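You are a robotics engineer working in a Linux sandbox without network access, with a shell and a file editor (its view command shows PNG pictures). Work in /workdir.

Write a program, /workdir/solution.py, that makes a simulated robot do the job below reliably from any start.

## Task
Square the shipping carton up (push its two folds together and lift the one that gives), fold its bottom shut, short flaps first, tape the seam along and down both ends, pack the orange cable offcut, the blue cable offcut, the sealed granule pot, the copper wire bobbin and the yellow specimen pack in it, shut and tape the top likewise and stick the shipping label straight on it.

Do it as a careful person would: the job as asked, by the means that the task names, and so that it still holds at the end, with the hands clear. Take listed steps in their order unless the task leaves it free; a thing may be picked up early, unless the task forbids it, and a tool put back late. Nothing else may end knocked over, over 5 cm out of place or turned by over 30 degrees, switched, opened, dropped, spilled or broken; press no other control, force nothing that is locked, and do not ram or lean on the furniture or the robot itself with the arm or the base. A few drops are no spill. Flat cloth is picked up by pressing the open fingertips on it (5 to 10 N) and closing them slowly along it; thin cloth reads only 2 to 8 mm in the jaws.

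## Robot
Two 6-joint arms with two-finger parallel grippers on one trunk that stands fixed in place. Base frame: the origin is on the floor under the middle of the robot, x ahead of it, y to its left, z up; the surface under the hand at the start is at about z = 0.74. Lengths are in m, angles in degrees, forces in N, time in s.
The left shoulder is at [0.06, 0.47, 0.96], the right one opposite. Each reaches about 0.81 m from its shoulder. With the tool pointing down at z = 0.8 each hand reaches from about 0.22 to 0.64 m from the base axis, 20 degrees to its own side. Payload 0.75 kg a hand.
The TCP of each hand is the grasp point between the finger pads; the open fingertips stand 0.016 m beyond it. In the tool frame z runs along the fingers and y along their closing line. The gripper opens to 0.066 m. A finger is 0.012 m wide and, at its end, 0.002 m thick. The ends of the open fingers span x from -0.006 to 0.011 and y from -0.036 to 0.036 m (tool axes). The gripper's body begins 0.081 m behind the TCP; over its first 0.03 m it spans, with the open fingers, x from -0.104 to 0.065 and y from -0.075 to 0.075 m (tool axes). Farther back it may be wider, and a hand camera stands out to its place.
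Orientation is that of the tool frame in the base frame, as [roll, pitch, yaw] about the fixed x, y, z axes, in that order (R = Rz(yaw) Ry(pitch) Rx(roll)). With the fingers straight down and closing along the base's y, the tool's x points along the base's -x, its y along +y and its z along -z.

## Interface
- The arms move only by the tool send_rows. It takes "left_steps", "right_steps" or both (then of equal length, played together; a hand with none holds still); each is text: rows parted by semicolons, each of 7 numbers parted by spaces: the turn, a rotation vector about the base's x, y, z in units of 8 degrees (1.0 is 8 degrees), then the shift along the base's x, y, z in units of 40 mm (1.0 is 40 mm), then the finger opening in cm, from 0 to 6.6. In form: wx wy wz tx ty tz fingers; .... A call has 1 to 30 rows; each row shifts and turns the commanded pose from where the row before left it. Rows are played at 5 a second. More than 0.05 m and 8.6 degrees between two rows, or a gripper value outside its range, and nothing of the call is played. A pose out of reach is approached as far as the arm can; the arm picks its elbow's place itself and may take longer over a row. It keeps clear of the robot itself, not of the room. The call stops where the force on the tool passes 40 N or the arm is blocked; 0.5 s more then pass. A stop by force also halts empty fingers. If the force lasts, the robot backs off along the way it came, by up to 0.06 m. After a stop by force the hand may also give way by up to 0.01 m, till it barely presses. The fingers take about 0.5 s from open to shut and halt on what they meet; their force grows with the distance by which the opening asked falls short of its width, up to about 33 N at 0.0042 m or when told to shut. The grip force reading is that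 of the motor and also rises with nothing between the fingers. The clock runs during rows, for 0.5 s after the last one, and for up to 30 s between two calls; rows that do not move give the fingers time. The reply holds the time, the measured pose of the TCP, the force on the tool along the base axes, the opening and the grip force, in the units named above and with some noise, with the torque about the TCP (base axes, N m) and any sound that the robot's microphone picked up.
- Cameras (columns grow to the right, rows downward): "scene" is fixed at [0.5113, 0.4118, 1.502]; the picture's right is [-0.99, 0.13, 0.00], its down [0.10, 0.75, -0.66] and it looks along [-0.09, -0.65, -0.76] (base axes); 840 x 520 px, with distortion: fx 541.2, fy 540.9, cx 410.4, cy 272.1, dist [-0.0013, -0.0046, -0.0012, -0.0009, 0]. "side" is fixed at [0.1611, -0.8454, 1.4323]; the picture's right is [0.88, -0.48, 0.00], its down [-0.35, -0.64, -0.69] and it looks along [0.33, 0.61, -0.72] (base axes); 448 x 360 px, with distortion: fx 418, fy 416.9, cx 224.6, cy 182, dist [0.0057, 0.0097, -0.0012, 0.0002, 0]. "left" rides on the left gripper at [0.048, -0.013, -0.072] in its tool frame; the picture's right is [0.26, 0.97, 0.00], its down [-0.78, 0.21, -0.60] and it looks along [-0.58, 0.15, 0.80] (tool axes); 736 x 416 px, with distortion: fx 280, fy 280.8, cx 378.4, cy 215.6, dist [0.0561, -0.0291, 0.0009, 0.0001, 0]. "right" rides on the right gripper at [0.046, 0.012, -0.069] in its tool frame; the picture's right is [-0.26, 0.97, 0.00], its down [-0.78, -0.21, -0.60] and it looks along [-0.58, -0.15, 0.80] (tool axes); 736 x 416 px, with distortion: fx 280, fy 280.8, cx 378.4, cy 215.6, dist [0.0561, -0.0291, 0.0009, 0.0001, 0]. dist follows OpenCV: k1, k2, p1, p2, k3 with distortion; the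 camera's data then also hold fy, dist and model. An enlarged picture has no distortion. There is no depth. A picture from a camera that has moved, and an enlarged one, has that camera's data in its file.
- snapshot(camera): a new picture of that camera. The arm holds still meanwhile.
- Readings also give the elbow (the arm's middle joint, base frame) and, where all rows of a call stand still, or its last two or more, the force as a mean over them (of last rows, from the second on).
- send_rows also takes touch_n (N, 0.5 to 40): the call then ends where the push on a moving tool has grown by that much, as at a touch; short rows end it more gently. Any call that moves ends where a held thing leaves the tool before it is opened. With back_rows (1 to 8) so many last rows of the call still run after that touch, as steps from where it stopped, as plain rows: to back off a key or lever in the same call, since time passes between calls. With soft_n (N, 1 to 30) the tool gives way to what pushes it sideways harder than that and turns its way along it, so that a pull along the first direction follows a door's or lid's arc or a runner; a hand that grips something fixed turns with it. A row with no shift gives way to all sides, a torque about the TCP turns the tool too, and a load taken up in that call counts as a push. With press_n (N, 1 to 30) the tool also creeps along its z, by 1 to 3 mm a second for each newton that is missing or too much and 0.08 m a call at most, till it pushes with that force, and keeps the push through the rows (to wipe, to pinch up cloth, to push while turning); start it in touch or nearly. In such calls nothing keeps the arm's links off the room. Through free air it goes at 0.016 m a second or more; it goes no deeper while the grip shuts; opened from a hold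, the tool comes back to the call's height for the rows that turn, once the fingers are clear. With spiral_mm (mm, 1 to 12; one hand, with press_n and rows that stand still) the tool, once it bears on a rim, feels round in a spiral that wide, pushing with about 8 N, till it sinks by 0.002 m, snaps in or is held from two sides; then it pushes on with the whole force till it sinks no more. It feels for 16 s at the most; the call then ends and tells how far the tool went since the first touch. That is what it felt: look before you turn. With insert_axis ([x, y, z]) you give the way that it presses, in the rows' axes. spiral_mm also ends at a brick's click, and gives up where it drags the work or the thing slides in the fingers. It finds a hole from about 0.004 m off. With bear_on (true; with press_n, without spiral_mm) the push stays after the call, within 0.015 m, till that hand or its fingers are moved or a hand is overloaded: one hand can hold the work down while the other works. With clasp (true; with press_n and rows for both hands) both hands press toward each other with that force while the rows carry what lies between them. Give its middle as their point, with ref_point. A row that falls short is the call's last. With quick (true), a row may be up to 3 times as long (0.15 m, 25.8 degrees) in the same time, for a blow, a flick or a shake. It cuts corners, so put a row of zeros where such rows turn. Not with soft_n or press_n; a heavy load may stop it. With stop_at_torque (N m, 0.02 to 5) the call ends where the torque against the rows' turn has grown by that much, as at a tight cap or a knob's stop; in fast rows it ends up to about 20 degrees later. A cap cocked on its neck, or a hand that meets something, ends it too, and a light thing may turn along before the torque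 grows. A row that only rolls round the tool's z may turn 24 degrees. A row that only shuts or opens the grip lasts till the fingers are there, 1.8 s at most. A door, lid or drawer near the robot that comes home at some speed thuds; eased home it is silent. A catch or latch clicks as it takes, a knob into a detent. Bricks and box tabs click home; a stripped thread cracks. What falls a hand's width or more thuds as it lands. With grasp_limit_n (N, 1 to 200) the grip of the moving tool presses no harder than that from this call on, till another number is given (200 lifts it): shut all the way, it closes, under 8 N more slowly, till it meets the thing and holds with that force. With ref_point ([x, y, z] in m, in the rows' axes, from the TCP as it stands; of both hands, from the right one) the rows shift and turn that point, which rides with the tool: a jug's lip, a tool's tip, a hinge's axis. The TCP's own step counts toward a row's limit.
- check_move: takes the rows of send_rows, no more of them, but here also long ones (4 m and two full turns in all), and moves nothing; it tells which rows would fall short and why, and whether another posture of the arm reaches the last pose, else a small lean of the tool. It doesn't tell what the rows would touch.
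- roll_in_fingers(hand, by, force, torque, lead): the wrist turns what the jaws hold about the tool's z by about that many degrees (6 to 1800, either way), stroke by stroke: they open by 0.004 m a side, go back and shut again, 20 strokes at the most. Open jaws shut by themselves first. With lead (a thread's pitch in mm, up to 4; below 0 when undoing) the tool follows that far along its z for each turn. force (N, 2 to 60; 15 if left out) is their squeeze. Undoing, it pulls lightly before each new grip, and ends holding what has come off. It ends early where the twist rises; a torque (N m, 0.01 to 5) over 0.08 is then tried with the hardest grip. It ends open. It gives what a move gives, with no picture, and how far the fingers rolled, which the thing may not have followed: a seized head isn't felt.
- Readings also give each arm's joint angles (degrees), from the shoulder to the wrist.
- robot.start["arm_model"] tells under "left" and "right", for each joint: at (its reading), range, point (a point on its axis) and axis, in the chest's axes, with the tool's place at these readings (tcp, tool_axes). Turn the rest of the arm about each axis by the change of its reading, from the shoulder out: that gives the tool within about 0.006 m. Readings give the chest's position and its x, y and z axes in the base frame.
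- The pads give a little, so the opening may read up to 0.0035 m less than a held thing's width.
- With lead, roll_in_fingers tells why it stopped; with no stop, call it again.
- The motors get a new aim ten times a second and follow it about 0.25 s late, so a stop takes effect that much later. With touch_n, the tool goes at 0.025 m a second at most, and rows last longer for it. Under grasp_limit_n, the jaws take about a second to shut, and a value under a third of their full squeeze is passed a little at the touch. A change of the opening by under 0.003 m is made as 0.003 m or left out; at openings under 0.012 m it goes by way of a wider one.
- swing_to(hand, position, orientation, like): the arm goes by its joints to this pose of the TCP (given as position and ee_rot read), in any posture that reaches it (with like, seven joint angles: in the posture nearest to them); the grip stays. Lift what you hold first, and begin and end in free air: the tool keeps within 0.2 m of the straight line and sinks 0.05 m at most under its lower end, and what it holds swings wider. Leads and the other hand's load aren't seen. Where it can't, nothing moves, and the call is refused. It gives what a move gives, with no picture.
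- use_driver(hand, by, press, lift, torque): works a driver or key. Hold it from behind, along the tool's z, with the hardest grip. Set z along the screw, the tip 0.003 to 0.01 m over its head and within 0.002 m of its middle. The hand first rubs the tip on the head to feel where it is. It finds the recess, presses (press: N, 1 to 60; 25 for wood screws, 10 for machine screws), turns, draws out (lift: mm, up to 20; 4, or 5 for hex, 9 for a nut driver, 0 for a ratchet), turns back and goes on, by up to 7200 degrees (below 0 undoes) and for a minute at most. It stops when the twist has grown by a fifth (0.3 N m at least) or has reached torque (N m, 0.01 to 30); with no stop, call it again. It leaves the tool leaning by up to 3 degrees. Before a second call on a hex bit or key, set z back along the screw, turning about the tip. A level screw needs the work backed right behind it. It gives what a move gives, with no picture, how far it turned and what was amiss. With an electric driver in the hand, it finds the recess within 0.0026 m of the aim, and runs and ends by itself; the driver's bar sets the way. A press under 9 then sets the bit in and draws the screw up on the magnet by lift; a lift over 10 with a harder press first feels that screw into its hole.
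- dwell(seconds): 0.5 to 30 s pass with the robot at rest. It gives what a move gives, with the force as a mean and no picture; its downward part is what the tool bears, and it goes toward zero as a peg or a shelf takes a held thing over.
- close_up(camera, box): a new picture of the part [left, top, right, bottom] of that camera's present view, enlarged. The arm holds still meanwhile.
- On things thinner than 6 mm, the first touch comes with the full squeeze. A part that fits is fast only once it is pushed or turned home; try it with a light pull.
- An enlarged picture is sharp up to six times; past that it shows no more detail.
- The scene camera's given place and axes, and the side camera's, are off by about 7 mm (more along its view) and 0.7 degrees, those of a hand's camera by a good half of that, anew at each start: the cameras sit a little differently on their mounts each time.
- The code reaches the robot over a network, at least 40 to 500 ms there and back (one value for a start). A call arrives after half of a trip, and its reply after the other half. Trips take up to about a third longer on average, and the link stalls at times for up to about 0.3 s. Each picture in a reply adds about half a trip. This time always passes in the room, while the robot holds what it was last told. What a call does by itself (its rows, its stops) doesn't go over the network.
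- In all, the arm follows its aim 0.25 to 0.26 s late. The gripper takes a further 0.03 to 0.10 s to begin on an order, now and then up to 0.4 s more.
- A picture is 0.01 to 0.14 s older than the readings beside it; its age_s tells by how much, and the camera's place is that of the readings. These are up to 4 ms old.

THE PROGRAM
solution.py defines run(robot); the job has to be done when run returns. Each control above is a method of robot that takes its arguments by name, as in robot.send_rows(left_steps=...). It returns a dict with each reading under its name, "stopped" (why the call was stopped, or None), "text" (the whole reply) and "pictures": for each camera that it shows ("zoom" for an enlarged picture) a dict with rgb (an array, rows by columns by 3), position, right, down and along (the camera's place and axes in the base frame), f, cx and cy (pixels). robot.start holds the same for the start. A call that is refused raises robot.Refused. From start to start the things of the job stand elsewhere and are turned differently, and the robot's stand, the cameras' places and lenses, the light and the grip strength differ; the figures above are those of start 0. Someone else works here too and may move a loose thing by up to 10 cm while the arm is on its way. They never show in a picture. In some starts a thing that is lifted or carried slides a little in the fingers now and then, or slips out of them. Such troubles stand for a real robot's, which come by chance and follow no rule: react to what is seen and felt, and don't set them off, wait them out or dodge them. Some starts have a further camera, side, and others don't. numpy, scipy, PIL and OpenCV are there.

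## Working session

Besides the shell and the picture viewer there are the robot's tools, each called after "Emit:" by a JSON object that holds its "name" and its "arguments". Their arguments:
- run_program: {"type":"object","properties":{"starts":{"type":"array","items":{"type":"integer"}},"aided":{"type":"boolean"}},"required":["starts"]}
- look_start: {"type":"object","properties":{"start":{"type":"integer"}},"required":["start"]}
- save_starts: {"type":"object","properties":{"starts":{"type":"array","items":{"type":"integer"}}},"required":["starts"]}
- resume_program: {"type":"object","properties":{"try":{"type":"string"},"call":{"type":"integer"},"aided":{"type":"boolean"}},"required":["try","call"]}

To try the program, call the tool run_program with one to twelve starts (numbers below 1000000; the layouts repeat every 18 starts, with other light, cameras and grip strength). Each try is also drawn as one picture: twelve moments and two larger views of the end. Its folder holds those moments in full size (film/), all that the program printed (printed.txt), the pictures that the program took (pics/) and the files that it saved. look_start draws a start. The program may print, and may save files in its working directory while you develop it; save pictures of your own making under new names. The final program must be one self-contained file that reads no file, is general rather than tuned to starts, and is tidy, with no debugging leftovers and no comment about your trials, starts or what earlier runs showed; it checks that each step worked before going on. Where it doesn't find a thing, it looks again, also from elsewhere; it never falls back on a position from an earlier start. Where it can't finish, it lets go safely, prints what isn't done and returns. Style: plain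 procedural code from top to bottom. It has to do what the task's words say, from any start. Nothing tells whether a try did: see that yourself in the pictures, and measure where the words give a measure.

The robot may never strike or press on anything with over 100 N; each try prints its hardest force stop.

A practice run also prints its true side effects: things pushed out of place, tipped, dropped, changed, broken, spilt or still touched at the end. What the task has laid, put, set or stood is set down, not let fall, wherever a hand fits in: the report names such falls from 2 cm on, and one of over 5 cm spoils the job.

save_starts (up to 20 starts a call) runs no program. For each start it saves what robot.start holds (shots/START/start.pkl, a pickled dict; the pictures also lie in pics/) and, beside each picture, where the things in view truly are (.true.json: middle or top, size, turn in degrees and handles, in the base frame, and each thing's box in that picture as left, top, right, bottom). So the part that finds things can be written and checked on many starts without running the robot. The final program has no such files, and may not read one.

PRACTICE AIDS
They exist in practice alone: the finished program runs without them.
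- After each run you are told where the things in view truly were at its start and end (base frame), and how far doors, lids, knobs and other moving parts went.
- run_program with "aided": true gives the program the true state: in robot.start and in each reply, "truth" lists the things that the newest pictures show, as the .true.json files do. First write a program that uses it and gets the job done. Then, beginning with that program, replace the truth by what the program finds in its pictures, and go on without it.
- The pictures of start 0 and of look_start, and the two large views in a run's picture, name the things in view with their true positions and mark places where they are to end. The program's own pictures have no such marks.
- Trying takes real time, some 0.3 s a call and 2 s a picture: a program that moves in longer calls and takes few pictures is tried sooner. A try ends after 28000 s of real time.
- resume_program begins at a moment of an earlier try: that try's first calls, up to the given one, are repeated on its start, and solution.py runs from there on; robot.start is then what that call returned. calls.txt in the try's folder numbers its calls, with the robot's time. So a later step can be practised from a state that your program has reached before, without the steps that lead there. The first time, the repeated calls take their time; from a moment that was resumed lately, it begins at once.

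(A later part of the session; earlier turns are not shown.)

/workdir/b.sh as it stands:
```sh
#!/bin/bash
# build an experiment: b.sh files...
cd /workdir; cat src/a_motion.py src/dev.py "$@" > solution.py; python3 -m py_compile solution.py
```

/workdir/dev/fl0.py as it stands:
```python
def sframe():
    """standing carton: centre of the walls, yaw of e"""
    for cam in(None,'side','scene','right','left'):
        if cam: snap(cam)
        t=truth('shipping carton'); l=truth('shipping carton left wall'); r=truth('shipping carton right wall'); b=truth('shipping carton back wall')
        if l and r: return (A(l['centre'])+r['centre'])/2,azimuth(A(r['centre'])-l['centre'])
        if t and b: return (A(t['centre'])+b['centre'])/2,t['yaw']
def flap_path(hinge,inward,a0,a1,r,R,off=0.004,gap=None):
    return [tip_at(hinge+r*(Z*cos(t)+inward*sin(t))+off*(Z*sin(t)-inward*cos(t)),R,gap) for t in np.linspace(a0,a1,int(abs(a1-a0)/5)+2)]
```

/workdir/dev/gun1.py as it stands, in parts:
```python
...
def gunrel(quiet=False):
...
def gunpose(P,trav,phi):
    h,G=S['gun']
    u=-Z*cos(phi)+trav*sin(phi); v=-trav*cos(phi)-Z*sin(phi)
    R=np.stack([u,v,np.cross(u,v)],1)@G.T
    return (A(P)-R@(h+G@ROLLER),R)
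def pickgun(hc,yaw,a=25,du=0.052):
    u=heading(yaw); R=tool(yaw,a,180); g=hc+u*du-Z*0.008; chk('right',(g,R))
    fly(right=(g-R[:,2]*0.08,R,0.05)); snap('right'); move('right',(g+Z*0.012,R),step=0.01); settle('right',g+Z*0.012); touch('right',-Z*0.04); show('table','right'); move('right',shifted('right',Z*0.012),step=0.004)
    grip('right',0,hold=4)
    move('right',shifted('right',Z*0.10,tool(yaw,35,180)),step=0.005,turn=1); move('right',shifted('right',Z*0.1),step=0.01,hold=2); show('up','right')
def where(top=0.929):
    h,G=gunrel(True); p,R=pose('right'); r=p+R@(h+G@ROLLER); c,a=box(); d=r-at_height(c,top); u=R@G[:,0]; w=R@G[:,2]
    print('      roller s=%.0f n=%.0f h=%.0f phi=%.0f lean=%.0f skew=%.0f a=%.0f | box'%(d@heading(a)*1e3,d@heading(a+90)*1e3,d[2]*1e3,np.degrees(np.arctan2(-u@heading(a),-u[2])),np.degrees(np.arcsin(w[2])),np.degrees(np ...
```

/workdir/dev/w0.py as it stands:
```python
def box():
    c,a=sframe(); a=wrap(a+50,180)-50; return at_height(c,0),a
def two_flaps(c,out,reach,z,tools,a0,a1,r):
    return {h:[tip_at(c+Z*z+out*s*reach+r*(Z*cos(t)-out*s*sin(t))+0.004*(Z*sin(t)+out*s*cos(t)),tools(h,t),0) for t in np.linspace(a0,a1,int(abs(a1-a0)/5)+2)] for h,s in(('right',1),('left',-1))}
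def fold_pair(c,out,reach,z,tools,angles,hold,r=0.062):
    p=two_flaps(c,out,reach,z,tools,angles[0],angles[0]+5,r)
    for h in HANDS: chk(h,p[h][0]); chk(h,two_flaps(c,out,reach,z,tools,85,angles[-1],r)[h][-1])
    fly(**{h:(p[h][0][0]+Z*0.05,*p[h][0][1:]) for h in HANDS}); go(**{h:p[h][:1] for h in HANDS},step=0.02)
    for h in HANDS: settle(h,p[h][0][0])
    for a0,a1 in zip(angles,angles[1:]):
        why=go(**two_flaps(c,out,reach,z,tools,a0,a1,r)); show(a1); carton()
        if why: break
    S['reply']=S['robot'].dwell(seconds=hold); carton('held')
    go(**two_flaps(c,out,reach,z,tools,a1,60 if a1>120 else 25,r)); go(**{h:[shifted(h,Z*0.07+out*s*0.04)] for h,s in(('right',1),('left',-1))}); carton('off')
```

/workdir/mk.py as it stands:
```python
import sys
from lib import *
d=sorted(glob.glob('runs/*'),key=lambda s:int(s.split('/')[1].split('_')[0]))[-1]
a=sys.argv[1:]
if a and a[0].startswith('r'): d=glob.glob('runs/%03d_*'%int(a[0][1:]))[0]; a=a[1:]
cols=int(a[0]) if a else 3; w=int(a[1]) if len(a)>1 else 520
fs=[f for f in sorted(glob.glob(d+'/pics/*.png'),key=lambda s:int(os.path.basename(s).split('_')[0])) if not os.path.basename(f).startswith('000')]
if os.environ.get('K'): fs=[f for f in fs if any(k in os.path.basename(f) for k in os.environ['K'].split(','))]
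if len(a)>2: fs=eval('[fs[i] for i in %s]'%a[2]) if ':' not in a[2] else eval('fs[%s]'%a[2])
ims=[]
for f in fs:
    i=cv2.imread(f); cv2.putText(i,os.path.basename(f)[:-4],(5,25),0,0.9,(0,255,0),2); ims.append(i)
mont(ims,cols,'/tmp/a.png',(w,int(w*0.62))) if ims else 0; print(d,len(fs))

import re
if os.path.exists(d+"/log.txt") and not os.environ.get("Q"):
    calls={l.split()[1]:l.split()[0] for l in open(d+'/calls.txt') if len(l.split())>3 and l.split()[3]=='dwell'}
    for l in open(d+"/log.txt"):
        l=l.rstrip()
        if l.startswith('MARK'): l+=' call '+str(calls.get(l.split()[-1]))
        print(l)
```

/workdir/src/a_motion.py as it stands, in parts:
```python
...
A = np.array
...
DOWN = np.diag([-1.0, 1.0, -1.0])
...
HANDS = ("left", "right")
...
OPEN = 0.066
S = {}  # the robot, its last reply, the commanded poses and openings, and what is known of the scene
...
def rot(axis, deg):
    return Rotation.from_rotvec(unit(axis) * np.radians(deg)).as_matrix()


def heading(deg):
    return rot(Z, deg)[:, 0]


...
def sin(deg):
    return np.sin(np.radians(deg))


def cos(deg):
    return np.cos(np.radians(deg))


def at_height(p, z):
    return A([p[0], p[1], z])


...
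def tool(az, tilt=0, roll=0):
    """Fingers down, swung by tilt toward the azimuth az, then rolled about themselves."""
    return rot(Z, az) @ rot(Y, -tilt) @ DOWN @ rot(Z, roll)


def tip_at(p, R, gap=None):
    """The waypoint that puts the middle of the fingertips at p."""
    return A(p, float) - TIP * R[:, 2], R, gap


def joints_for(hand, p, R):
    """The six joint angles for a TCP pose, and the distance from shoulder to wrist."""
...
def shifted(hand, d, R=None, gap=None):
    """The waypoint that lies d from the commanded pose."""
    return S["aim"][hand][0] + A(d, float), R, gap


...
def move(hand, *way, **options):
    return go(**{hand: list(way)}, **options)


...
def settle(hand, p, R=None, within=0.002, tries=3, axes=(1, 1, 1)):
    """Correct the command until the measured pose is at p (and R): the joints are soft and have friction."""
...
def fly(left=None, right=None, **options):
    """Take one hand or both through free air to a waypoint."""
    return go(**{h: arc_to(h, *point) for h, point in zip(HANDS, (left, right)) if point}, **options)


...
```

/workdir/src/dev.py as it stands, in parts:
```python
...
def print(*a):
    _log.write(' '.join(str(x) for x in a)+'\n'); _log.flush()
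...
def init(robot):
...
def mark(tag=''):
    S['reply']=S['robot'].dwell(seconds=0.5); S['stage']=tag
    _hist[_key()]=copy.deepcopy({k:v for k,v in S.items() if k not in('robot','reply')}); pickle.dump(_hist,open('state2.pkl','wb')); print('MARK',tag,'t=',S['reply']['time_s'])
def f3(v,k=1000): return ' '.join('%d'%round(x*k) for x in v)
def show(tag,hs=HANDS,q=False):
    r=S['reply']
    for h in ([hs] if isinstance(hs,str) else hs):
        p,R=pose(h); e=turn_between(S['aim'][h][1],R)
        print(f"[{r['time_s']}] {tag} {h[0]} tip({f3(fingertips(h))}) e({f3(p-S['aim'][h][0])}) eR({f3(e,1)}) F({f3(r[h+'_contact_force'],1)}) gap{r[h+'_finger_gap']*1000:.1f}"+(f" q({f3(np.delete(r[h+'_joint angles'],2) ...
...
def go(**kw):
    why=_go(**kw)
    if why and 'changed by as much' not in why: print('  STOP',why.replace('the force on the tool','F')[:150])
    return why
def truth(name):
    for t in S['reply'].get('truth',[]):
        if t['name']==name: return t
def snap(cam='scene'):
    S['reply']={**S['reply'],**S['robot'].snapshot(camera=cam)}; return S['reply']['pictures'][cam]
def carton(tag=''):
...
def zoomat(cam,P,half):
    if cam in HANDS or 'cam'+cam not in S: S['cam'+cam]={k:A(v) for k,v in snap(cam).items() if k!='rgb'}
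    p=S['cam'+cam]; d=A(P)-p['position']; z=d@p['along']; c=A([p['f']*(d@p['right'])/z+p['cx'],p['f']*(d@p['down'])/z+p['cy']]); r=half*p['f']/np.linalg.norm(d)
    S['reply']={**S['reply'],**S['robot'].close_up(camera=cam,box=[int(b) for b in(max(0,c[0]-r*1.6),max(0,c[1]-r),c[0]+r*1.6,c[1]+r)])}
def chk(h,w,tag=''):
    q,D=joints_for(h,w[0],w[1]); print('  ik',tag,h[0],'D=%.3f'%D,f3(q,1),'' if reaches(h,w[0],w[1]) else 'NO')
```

View /tmp/a.png

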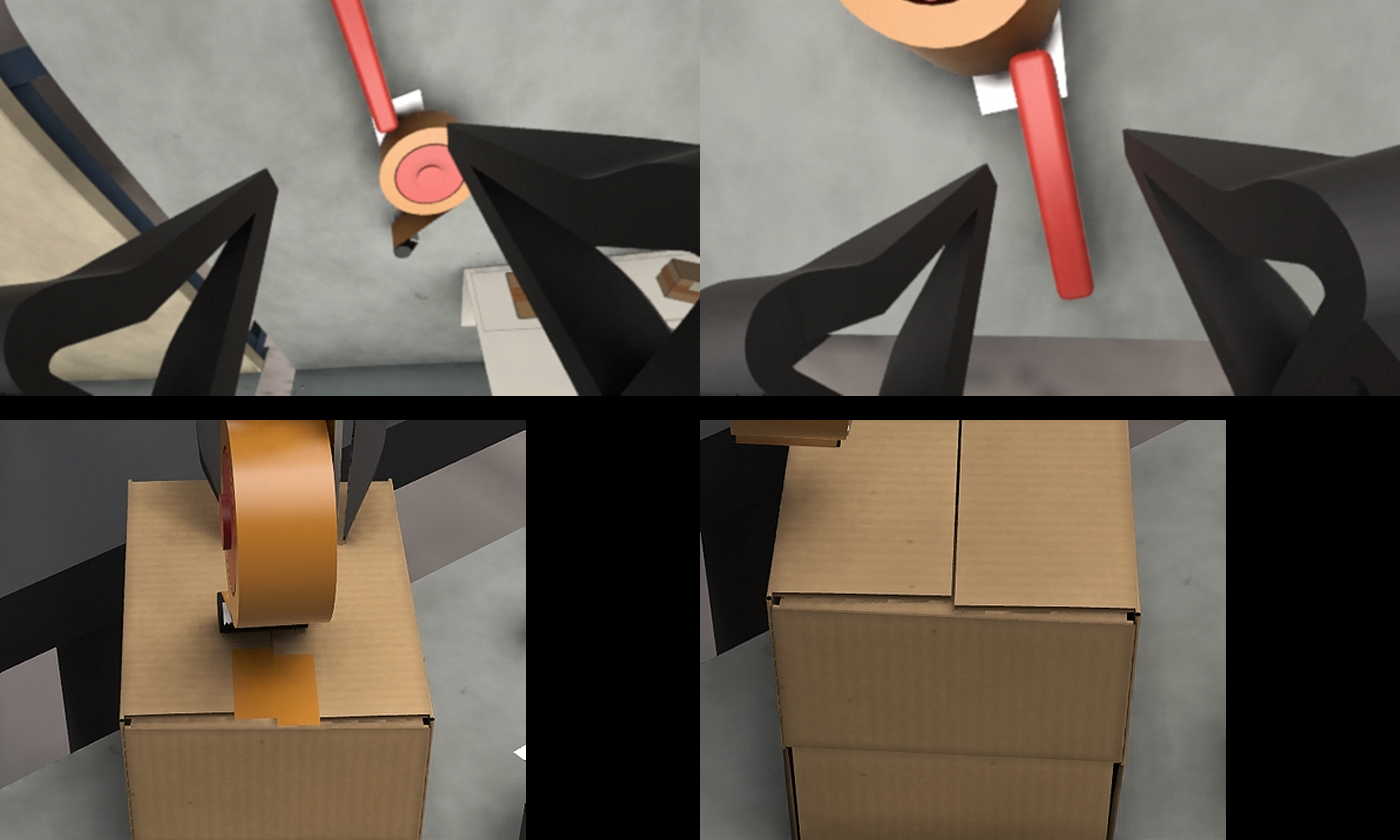

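```bash
cd /workdir; ls dev; cat dev/gun0.py; cat dev/e23.py; cat runs/032*/log.txt | cut -c1-200
```

```text
core0.py
e1.py
e10.py
e11.py
e12.py
e13.py
e14.py
e15.py
e16.py
e17.py
e18.py
e19.py
e2.py
e20.py
e21.py
e22.py
e23.py
e24.py
e3.py
e4.py
e5.py
e6.py
e7.py
e8.py
e9.py
fl0.py
gun0.py
gun1.py
kin.py
layouts.py
w0.py
def gunrel():
    """gun frame in the tool frame (from truth)"""
    t=truth('red tape gun'); p,R=meas('right')
    h=R.T@(A(t['handles'][0])-p); d=R.T@(A(t['centre'])-A(t['handles'][0]))
    a=np.degrees(np.arctan2(d[2],-d[0])); s=np.degrees(np.arcsin(d[1]/np.linalg.norm(d)))-10.3
    print('   G a=%.1f side=%.1f h'%(a,s),np.round(h*1000))
    G=Ry(a)@np.stack([[-1,0,0],[0,1,0],[0,0,-1.]],1)@Rz(s)
    return h,G
def others():
    for t in S.r.get('truth',[]):
        if 'tape' in t['name'] and 'gun' not in t['name']: print('   ',t)
ROLLER=A([0.235,-0.0335,0])
def gunpose(P,trav,phi):
    """tool pose with the roller's centre at P, travelling along trav, gun phi degrees from straight down"""
    h,G=S.mem['gun']; t=np.radians(phi)
    u=-Z*np.cos(t)+trav*np.sin(t); v=-trav*np.cos(t)-Z*np.sin(t)
    R=np.stack([u,v,np.cross(u,v)],1)@G.T
    return (A(P)-R@(h+G@ROLLER),R)
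def say():
    t=S.r['text']; i=t.find('sound')
    if i>=0: print('   SOUND',t[i:i+100].split('\n')[0])
def pickgun(hc,yaw,a=15,du=0.035):
    u=Rz(yaw)[:,0]; R=tool(yaw,a); g=hc+u*du-Z*0.008
    go(right=[(g-R[:,2]*0.08,R,0.05)]); go(right=[(g,R)],step=0.01); show('at',['right'])
    go(right=[(None,None,0)],hold=4)
    go(right=[shift('right',Z*0.10,tool(yaw,35))],step=0.005,turn=1); go(right=[shift('right',Z*0.1)],step=0.01,hold=2); show('up',['right'])
def run(robot):
    init(robot); snap('side')
    c,a=box(); e=heading(a); n=heading(a+90); tr=-e; top=at_height(c,0.929); P=lambda s,h:top+e*s+Z*h
    def where():
        h,G=_gunrel(); p,R=pose('right'); r=p+R@(h+G@ROLLER); c,a=box(); d=r-at_height(c,0.929); u=R@G[:,0]; w=R@G[:,2]
        print('      roller s=%.0f n=%.0f h=%.0f phi=%.0f lean=%.0f skew=%.0f a=%.0f | box'%(d@heading(a)*1e3,d@heading(a+90)*1e3,d[2]*1e3,np.degrees(np.arctan2(u@tr,-u[2])),np.degrees(np.arcsin(w[2])),np.degrees(np.arcsin(w@heading(a))),np.degrees(np.arctan2(G[2,0],-G[0,0]))),f3(c[:2]),'%.0f'%a)
    def roll(tag,s,h,phi,step=0.004,pic=None):
        w=gunpose(P(s,h)+S.get('off',0),tr,phi); why=move('right',w,step=step,turn=2,hold=1); show(tag,'right'); where()
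        if pic: zoomat(pic,P(s,0),0.10)
    w=gunpose(P(0.175,0.03),tr,25); chk('right',w); move('right',shifted('right',Z*0.1),step=0.02); fly(right=w,step=0.02,turn=4); snap('side'); S['gun']=gunrel(); snap('left')
    w=gunpose(P(0.165,-0.05),tr,25); move('right',w,step=0.01); settle('right',w[0]); S['off']=S['aim']['right'][0]-w[0]; print(f3(S['off'])); where(); mark('outside')
    roll('wall',0.112,-0.05,25,pic='side'); roll('up',0.112,-0.015,22,pic='side'); roll('edge',0.118,0.003,18); roll('corner',0.105,-0.003,15,pic='side'); roll('top',0.04,-0.010,0,pic='side'); snap('left')
    move('left',shifted('left',Z*0.05),shifted('left',Z*0.07+n*0.16)); mark('half')
    roll('top2',-0.10,-0.008,-45)
    w=tip_at(P(0.0,0.05)+n*0.05,tool(-80,48),0); chk('left',w); fly(left=(w[0]+n*0.06,*w[1:])); move('left',w); move('left',tip_at(P(0.0,-0.028)+n*0.05,w[1]),step=0.005); show('hold','left'); where(); snap('side'); mark('end')
    roll('corner',-0.125,-0.005,-55); roll('corner2',-0.122,-0.022,-60); roll('wall',-0.115,-0.05,-60); snap('scene'); snap('left'); mark('walled')
def _gunrel():
    global print
    p=print; print=lambda *a:0
    try: return gunrel()
    finally: print=p
resumed 030_start14 0.0003 holding
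  ik  r D=0.580 -1 34 45 55 81 140 
   G a=36.0 side=3.2 h 14 -3 -22 roller 531 -264 938
-9 4 36
      roller s=158 n=-9 h=-41 phi=27 lean=2 skew=1 a=36 | box 383 -149 -36
MARK outside t= 515.0
[518.7] wall r tip(583 -273 1055) e(12 -12 -27) eR(-1 2 0) F(15 -1 -2) gap22.3
      roller s=136 n=-11 h=-53 phi=20 lean=2 skew=-0 a=37 | box 383 -149 -36
[522.1] up r tip(577 -266 1090) e(13 -10 -33) eR(-1 3 1) F(2 -2 -9) gap22.5
      roller s=137 n=-10 h=-22 phi=16 lean=2 skew=0 a=36 | box 383 -149 -36
[524.6] edge r tip(573 -258 1117) e(14 -6 -31) eR(0 4 0) F(1 0 -9) gap22.5
      roller s=136 n=-6 h=2 phi=14 lean=2 skew=0 a=37 | box 383 -149 -36
[526.6] corner r tip(556 -248 1125) e(15 -10 -22) eR(-1 2 0) F(15 0 1) gap22.4
      roller s=132 n=-1 h=5 phi=9 lean=0 skew=-0 a=38 | box 383 -149 -36
[534.3] top r tip(457 -173 1138) e(9 -2 -18) eR(-1 3 0) F(9 4 0) gap21.7
      roller s=38 n=3 h=11 phi=0 lean=-1 skew=0 a=39 | box 383 -149 -36
MARK half t= 537.9
  STOP right hand out of reach, approached as far as the arm can: row 30 (row 30: joint 6 at its end (1 is at the shoulder); short by 0.006 m and 1.0 degrees
[544.5] top2 r tip(365 -109 1136) e(0 0 0) eR(0 0 0) F(4 3 2) gap21.7
      roller s=-9 n=-41 h=12 phi=-17 lean=-2 skew=13 a=39 | box 410 -114 -47
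  ik  l D=0.556 -52 39 58 -30 43 42 
[552.6] hold l tip(422 -120 938) e(9 -11 37) eR(-2 -2 1) F(7 -9 21) gap0.0
      roller s=-12 n=-40 h=12 phi=-17 lean=-2 skew=13 a=39 | box 410 -115 -47
MARK end t= 553.9
  STOP right hand out of reach, approached as far as the arm can: row 2 (row 2: joint 6 at its end (1 is at the shoulder); short by 0.006 m and 1.0 degrees)
[555.0] corner r tip(362 -108 1135) e(0 0 0) eR(0 0 0) F(4 5 4) gap21.7
      roller s=-14 n=-42 h=12 phi=-17 lean=-1 skew=13 a=39 | box 410 -115 -47
  STOP right hand out of reach, approached as far as the arm can: row 2 (row 2: joint 6 at its end (1 is at the shoulder); short by 0.005 m and 1.0 degrees)
[556.0] corner2 r tip(361 -107 1135) e(0 0 0) eR(0 0 0) F(4 5 5) gap21.7
      roller s=-12 n=-39 h=12 phi=-19 lean=-2 skew=14 a=40 | box 410 -115 -47
  STOP right hand out of reach, approached as far as the arm can: row 2 (row 2: joint 6 at its end (1 is at the shoulder); short by 0.005 m and 1.0 degrees)
[557.0] wall r tip(359 -105 1134) e(0 0 0) eR(0 0 0) F(5 4 5) gap21.7
      roller s=-14 n=-40 h=12 phi=-19 lean=-2 skew=14 a=39 | box 410 -115 -47
MARK walled t= 558.6
```

```bash
cd /workdir; cat > /tmp/k1.py <<'E'
exec(open('/workdir/src/a_motion.py').read())
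ROLLER=A([0.235,-0.0335,0])
def gp(P,trav,phi,a,du=0.05,dz=0.012):
    u=-Z*cos(phi)+trav*sin(phi); v=-trav*cos(phi)-Z*sin(phi); w=np.cross(u,v)
    G=rot(Z,180)@rot(Y,a)@DOWN
    R=np.stack([u,v,w],1)@G.T
    return A(P)-u*(0.235-du)+v*0.0335+R[:,2]*dz,R
for a in(35,45,55):
  for psi in(120,125,130,135,140):
    out=[]
    for c in((0.35,-0.14),(0.35,-0.18),(0.38,-0.14),(0.38,-0.18),(0.38,-0.22)):
        t=heading(psi); top=A([*c,0.929]); P=lambda s,h:top-t*s+Z*h
        D=[joints_for('right',*gp(P(s,h),t,f,a)) for s,h,f in((0.15,-0.04,45),(0.13,0.02,35),(0,0.01,-10),(-0.13,0.01,-50),(-0.135,-0.05,-60))]
        out.append('%d/%d/%d/%d/%d'%tuple(d[1]*1000 for d in D))
    print(a,psi,'  '.join(out))
t=heading(130); top=A([0.37,-0.18,0.929]); P=lambda s,h:top-t*s+Z*h
for s,h,f in((0.15,-0.04,45),(0.13,0.02,35),(0,0.01,-10),(-0.13,0.01,-50),(-0.135,-0.05,-60)):
    w=gp(P(s,h),t,f,50); print(np.round(w[0],3),np.round(w[0]-0.2*w[1][:,2],3),np.round(joints_for('right',*w)[0]))
E
python3 /tmp/k1.py
```

```text
35 120 372/383/410/574/583  383/388/385/537/544  400/408/422/574/582  410/413/398/537/543  423/421/376/500/503
35 125 404/409/404/549/556  413/413/380/512/517  433/435/417/549/554  441/439/393/511/515  452/446/373/475/476
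35 130 435/435/400/524/528  443/438/377/487/489  464/461/413/522/525  471/465/391/486/486  481/471/371/449/447
35 135 466/461/397/498/499  472/464/374/462/461  495/488/410/496/495  501/490/389/459/456  509/496/371/423/418
35 140 496/487/395/471/470  500/489/373/436/432  525/514/409/468/465  529/516/389/432/426  536/520/371/397/388
45 120 404/415/442/605/614  414/420/417/568/574  432/440/454/606/613  441/445/430/568/574  454/453/409/531/535
45 125 435/441/437/581/587  444/445/413/544/548  464/467/449/581/586  472/471/426/543/546  483/478/406/507/507
45 130 466/467/432/556/560  473/470/409/519/521  495/493/445/555/557  502/496/423/518/518  511/502/404/481/479
45 135 497/493/429/530/531  502/495/407/494/493  526/520/443/528/527  531/521/421/492/488  539/526/403/456/450
45 140 526/518/427/504/502  530/519/406/468/464  555/545/441/501/497  559/546/420/465/458  565/550/403/430/420
55 120 436/448/473/635/643  445/452/449/597/604  464/473/486/636/643  472/477/462/599/604  484/484/441/562/565
55 125 467/473/469/611/617  475/477/445/574/578  495/499/481/611/616  502/502/459/574/577  513/509/438/538/538
55 130 497/499/465/587/590  503/501/442/550/551  526/525/478/586/588  532/527/456/549/549  540/532/436/513/510
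55 135 527/524/462/562/562  532/525/439/525/524  556/551/475/560/559  560/552/454/523/520  567/556/434/488/481
55 140 556/549/459/536/533  559/549/438/500/495  585/576/473/533/529  588/576/452/497/490  593/578/434/462/452
[ 0.567 -0.403  0.99 ] [ 0.539 -0.569  1.098] [-12.  30.  77.  58.  82. -49.]
[ 0.542 -0.373  1.074] [ 0.5   -0.523  1.199] [ -7.  17.  79.  51.  80. -42.]
[ 0.377 -0.177  1.118] [ 0.262 -0.239  1.269] [ 49. -10.  99. -17.  53.  11.]
[0.22  0.011 1.078] [0.046 0.018 1.176] [ 92.  27.  67. -60.  91.  34.]
[0.202 0.032 0.996] [0.018 0.051 1.073] [ 95.  39.  67. -65.  93.  39.]
```

```bash
cd /workdir; cat > dev/e25.py <<'E'
def both(mid,az,half,spin,gap=OPEN,tilt=90):
    e=heading(az)
    return dict(left=[tip_at(mid-e*half,tool(az,tilt,-90-spin),gap)],right=[tip_at(mid+e*half,tool(az+180,tilt,90+spin),gap)])
def run(robot):
    init(robot); snap('side')
    c,a=box(); mid=c+Z*0.87
    b=both(mid+Z*0.15,a,0.19,0,tilt=55); fly(left=b['left'][0],right=b['right'][0])
    b=both(mid,a,0.16,0,tilt=55); go(**b)
    for h in HANDS: settle(h,*b[h][0][:2]); chk(h,b[h][0])
    go(**both(mid,a,0.112,0,tilt=55),step=0.004,hold=2); show('clasp'); carton()
    go(**both(mid+Z*0.03,a,0.112,0,tilt=55),step=0.005); m2=A([0.37,-0.165,0.87])
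    go(**both(m2+Z*0.03,-47,0.112,0,tilt=55),step=0.005,turn=1); go(**both(m2,-47,0.112,0,tilt=55),step=0.005); go(**both(m2,-47,0.16,0,tilt=55),step=0.005); go(**both(m2+Z*0.2,-47,0.17,0,tilt=55)); snap('side'); print(box()); mark('placed')
    fly(right=(A([0.38,-0.66,0.97]),tool(0),0.066)); snap('right'); t=truth('red tape gun')
    pickgun(A(t['handles'][0]),t['yaw']); S['gun']=gunrel()
    c,a=box(); top=at_height(c,0.929); e=heading(a); n=heading(a+90); tr=-e; P=lambda s,h:top+e*s+Z*h
    RL=tool(a,48); w=tip_at(top-e*0.07+Z*0.08,RL,OPEN); fly(left=w); settle('left',w[0])
    move('left',tip_at(top-e*0.07-Z*0.032,RL),step=0.005,hold=1); show('hold','left'); carton()
    c,a=box(); top=at_height(c,0.929); e=heading(a); n=heading(a+90); tr=-e; mark('holding')
    F=45
    def roll(tag,s,h,phi,step=0.004,pic=None,**k):
        w=gunpose(P(s,h)+S.get('off',0),tr,phi); why=move('right',w,step=step,turn=2,hold=1,**k); print(tag); where()
        if pic: zoomat(pic,P(0.11,-0.02),0.08)
    w=gunpose(P(0.16,0.0),tr,F); chk('right',w); move('right',shifted('right',Z*0.1),step=0.02); fly(right=w,step=0.02,turn=4); S['gun']=gunrel(); snap('left')
    w=gunpose(P(0.155,-0.05),tr,F); move('right',w,step=0.01); settle('right',w[0]); S['off']=S['aim']['right'][0]-w[0]; print(f3(S['off'])); where(); mark('outside')
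    roll('wall',0.115,-0.05,F); roll('wall2',0.10,-0.05,F+3); roll('up',0.10,-0.025,F+3); roll('up2',0.10,-0.005,F+3); snap('side')
    roll('edge',0.115,0.005,F-10); roll('corner',0.105,-0.015,30); roll('top',0.04,-0.020,0,pic='side'); snap('left'); mark('top')
E
./b.sh dev/fl0.py dev/gun1.py dev/w0.py dev/e25.py
```

```text
(no output)
```

Emit:
{"name": "resume_program", "arguments": {"try": "030", "call": 188, "aided": true}}

```text
refused: try: one of 023_start14, 024_start14, 025_start14, 026_start14, 027_start14, 028_start14, 029_start14, 030_start14, 031_start14, 032_start14, 033_start14, 034_start14
```

```bash
cd /workdir; python3 mk.py 2 600 -4:
```

```text
runs/034_start14 3
resumed 030_start14 0.0002 longs
  ik  r D=0.343 -36 27 122 55 22 84
[474.4] table r tip(430 -654 743) e(-2 1 0) eR(1 1 0) F(1 1 0) gap49.8
[485.2] up r tip(430 -653 940) e(-3 1 -16) eR(2 3 1) F(0 0 -10) gap21.8
   G a=48.8 side=0.3 h 21 -4 -42
[498.5] hold l tip(344 -107 935) e(6 -10 38) eR(-1 -2 -1) F(2 -4 19) gap65.9
   T  C(332 -211 876) yaw-37 tilt90 W=88 bb=90 fb=90 lb=91 rb=93 lt=4
MARK holding t= 499.7 call 207
phi 0
```

View /tmp/a.png

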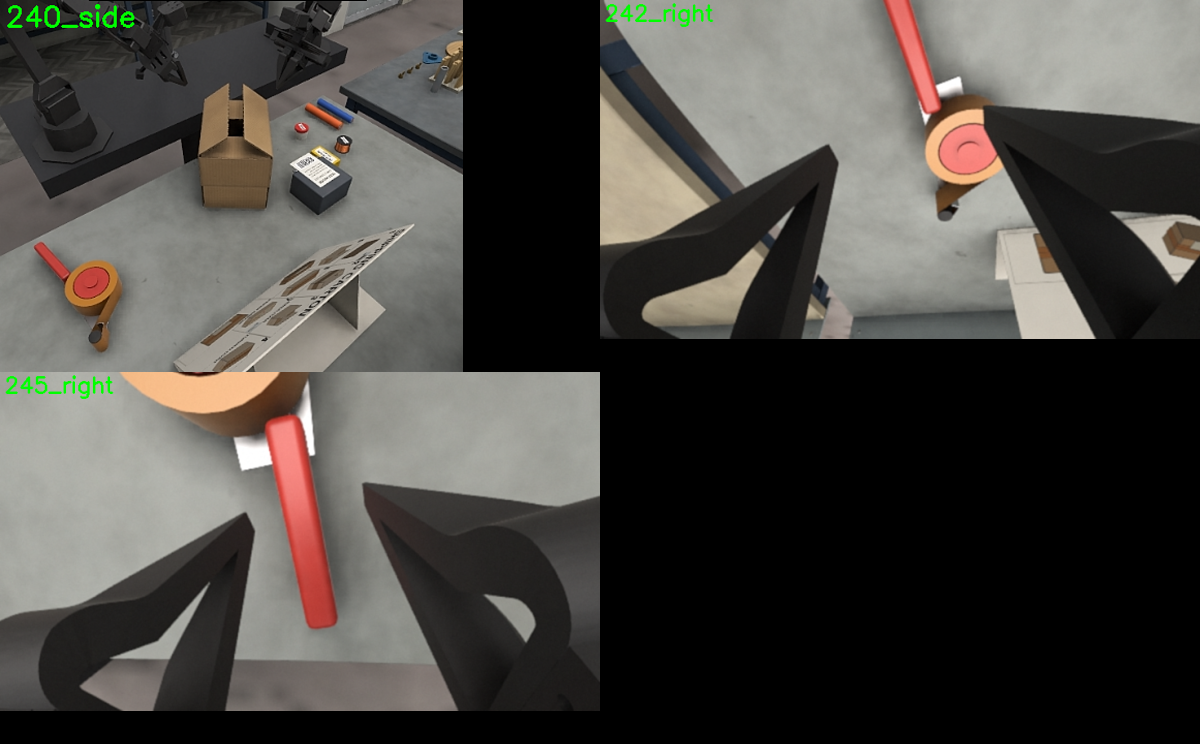

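Emit:
{"name": "resume_program", "arguments": {"try": "030_start14", "call": 188, "aided": true}}

```text
start 14: the program ran to its end; ended at 568 s after 55 calls; force stops 0; side effects: ship carton back bottom is still touched; ship carton front bottom is still touched; ship gun is still touched; picture: runs/035_start14/film.png
truly, at the start (base frame, m): shipping carton middle [0.44, -0.215, 0.742], turned -90.0 degrees; orange cable offcut middle [0.375, -0.04, 0.754], turned 0.0 degrees; shipping carton inside top [0.395, -0.215, 0.828], turned -90.0 degrees; blue cable offcut middle [0.375, 0.02, 0.752], turned 0.0 degrees; sealed granule pot middle [0.378, 0.122, 0.76], turned 159.0 degrees; copper wire bobbin middle [0.504, 0.208, 0.758], turned 161.0 degrees; yellow specimen pack middle [0.51, 0.115, 0.754], turned -90.0 degrees; shipping label middle [0.56, 0.0, 0.815], turned -90.0 degrees; shipping carton front bottom flap middle [0.346, -0.215, 0.742], turned to 0.0 degrees (shut 90.0, open 0.0); shipping carton left bottom flap middle [0.35, -0.18, 0.749], turned to 0.0 degrees (shut 90.0, open 0.0); shipping carton back bottom flap middle [0.346, -0.385, 0.752], turned to 0.0 degrees (shut 90.0, open 0.0); shipping carton left wall middle [0.44, -0.18, 0.749], turned to 2.0 degrees (shut 90.0, open 0.0); shipping carton back wall middle [0.44, -0.385, 0.752], turned to 178.0 degrees (shut 90.0, open 0.0); shipping carton right bottom flap middle [0.35, -0.42, 0.745], turned to -0.0 degrees (shut 90.0, open 0.0); shipping carton right wall middle [0.44, -0.42, 0.745], turned to 2.0 degrees (shut 90.0, open 0.0); shipping carton front top flap middle [0.534, -0.215, 0.742], turned to 0.0 degrees (shut 90.0, open 0.0)
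truly, at the end (base frame, m): shipping carton middle [0.27, -0.208, 0.876], turned -48.0 degrees; orange cable offcut middle [0.359, 0.279, 0.754], turned 1.0 degrees; shipping carton inside top [0.335, -0.15, 0.921], turned -48.0 degrees; blue cable offcut middle [0.36, 0.339, 0.752], turned 0.0 degrees; sealed granule pot middle [0.377, 0.148, 0.76], turned 165.0 degrees; copper wire bobbin middle [0.504, 0.208, 0.758], turned 161.0 degrees; yellow specimen pack middle [0.51, 0.115, 0.754], turned -90.0 degrees; shipping label middle [0.56, 0.0, 0.815], turned -90.0 degrees; shipping carton left bottom flap middle [0.283, -0.092, 0.921], turned to 92.4 degrees (shut 90.0, open 0.0); shipping carton back bottom flap middle [0.368, -0.122, 0.927], turned to 90.4 degrees (shut 90.0, open 0.0); shipping carton front bottom flap middle [0.303, -0.179, 0.927], turned to 90.4 degrees (shut 90.0, open 0.0); red tape gun middle [0.441, -0.239, 1.066], turned -68.0 degrees; shipping carton back wall middle [0.4, -0.093, 0.876], turned to 90.1 degrees (shut 90.0, open 0.0); shipping carton right bottom flap middle [0.388, -0.209, 0.921], turned to 92.4 degrees (shut 90.0, open 0.0); shipping carton back top flap middle [0.399, -0.094, 0.783], turned to 2.2 degrees (shut 90.0, open 0.0); shipping carton right wall middle [0.416, -0.241, 0.876], turned to 89.9 degrees (shut 90.0, open 0.0)
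truly, parts that move: shipping carton front bottom flap turns from 90 (shut) to 0 (open) degrees: 0 at the start, 0 to 90.4 on the way, 90.4 at the end; shipping carton left bottom flap turns from 90 (shut) to 0 (open) degrees: 0 at the start, 0 to 92.4 on the way, 92.4 at the end; shipping carton back bottom flap turns from 90 (shut) to 0 (open) degrees: 0 at the start, 0 to 90.4 on the way, 90.4 at the end; shipping carton left wall turns from 90 (shut) to 0 (open) degrees: 2 at the start, 2 to 92.1 on the way, 89.9 at the end; shipping carton back wall turns from 90 (shut) to 0 (open) degrees: 178 at the start, 88.5 to 178 on the way, 90.1 at the end; shipping carton right bottom flap turns from 90 (shut) to 0 (open) degrees: -0 at the start, -0 to 92.8 on the way, 92.4 at the end; shipping carton right wall turns from 90 (shut) to 0 (open) degrees: 2 at the start, 2 to 92.1 on the way, 89.9 at the end; shipping carton front top flap turns from 90 (shut) to 0 (open) degrees: 0 at the start, 0 to 0 on the way, 0 at the end
```

```bash
cd /workdir; python3 mk.py 2 500 -4:
```

```text
runs/035_start14 4
resumed 030_start14 0.0002 longs
  STOP right hand out of reach, approached as far as the arm can: row 14 (row 14: joint 5 at its end (1 is at the shoulder); short by 0.02 m and 4.0 degrees)
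  STOP left hand out of reach, approached as far as the arm can: row 8 (row 8: joint 6 at its end (1 is at the shoulder); short by 0.007 m and 2.0 degrees)
  STOP left hand out of reach, approached as far as the arm can: row 1 (row 1: joint 6 at its end (1 is at the shoulder); short by 0.005 m and 1.0 degrees)
  ik  l D=0.408 -80 27 107 91 33 152
  STOP right hand out of reach, approached as far as the arm can: row 4 (row 4: joint 2 at its end (1 is at the shoulder); short by 0.004 m and 0.0 degrees)
  ik  r D=0.607 11 75 11 49 124 -23 NO
  STOP left hand out of reach, approached as far as the arm can: row 2 (row 2: joint 6 at its end (1 is at the shoulder); short by 0.004 m and 1.0 degrees)
[465.3] clasp l tip(288 -44 903) e(0 0 0) eR(0 0 0) F(-1 8 3) gap65.9
[465.3] clasp r tip(505 -239 864) e(-4 -1 -11) eR(0 2 0) F(-10 -4 0) gap65.8
   T  C(321 -201 876) yaw-45 tilt90 W=92 bb=89 fb=53 lb=91 rb=93 lt=4
  STOP left hand out of reach, approached as far as the arm can: row 5 (row 5: joint 6 at its end (1 is at the shoulder); short by 0.006 m and 1.0 degrees)
  STOP left hand out of reach, approached as far as the arm can: row 2 (row 2: joint 6 at its end (1 is at the shoulder); short by 0.007 m and 1.0 degrees)
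  STOP right hand out of reach, approached as far as the arm can: row 6 (row 6: joint 5 at its end (1 is at the shoulder); short by 0.011 m and 0.0 degrees)
(array([ 0.351 , -0.1505,  0.    ]), -43.0)
MARK placed t= 476.5 call 201
  ik  r D=0.343 -36 27 122 55 22 84
[493.7] table r tip(429 -654 743) e(-5 3 0) eR(1 1 1) F(0 2 1) gap49.8
[504.6] up r tip(431 -655 939) e(-4 1 -17) eR(1 4 1) F(0 -1 -10) gap21.8
   G a=49.1 side=1.2 h 21 -4 -41
[518.8] hold l tip(314 -111 934) e(14 -7 36) eR(-4 -6 -1) F(-1 0 31) gap65.7
   T  C(293 -219 876) yaw-43 tilt90 W=92 bb=90 fb=90 lb=91 rb=92 bt=1
MARK holding t= 519.9 call 220
  ik  r D=0.557 -7 37 57 58 91 -38
   G a=48.4 side=3.7 h 13 -1 -34
0 -2 17
      roller s=155 n=-3 h=-50 phi=45 lean=1 skew=-0 a=48 | box 350 -154 -43 | e -2 1 -18 F -7 -5 -6 M 10 -33 -14 gap 21.8
MARK outside t= 542.3 call 230
wall
      roller s=135 n=-8 h=-69 phi=41 lean=2 skew=-0 a=48 | box 350 -154 -43 | e 10 -2 -25 F 17 8 -5 M -9 -65 17 gap 22.5
wall2
      roller s=138 n=-10 h=-87 phi=37 lean=2 skew=0 a=47 | box 350 -154 -43 | e 12 -3 -22 F 17 8 -5 M 7 -96 11 gap 24.4
up
      roller s=137 n=-12 h=-68 phi=37 lean=2 skew=1 a=46 | box 350 -154 -43 | e 11 -2 -28 F 5 0 -10 M 25 -111 -18 gap 24.9
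up2
      roller s=138 n=-13 h=-50 phi=37 lean=3 skew=2 a=46 | box 350 -154 -43 | e 11 -2 -29 F 8 2 -8 M 26 -96 -5 gap 25.1
edge
      roller s=137 n=-12 h=-17 phi=30 lean=3 skew=1 a=47 | box 350 -154 -43 | e 6 1 -28 F 3 1 -8 M 11 -2 14 gap 23.4
corner
      roller s=136 n=-10 h=-31 phi=23 lean=3 skew=1 a=47 | box 350 -154 -43 | e 10 1 -22 F 13 8 -2 M 0 -34 18 gap 23.2
top
      roller s=137 n=1 h=-12 phi=-20 lean=7 skew=7 a=44 | box 335 -150 -48 | e 16 5 -19 F 10 8 -1 M -18 -111 29 gap 28.3
MARK top t= 568.1 call 243
```

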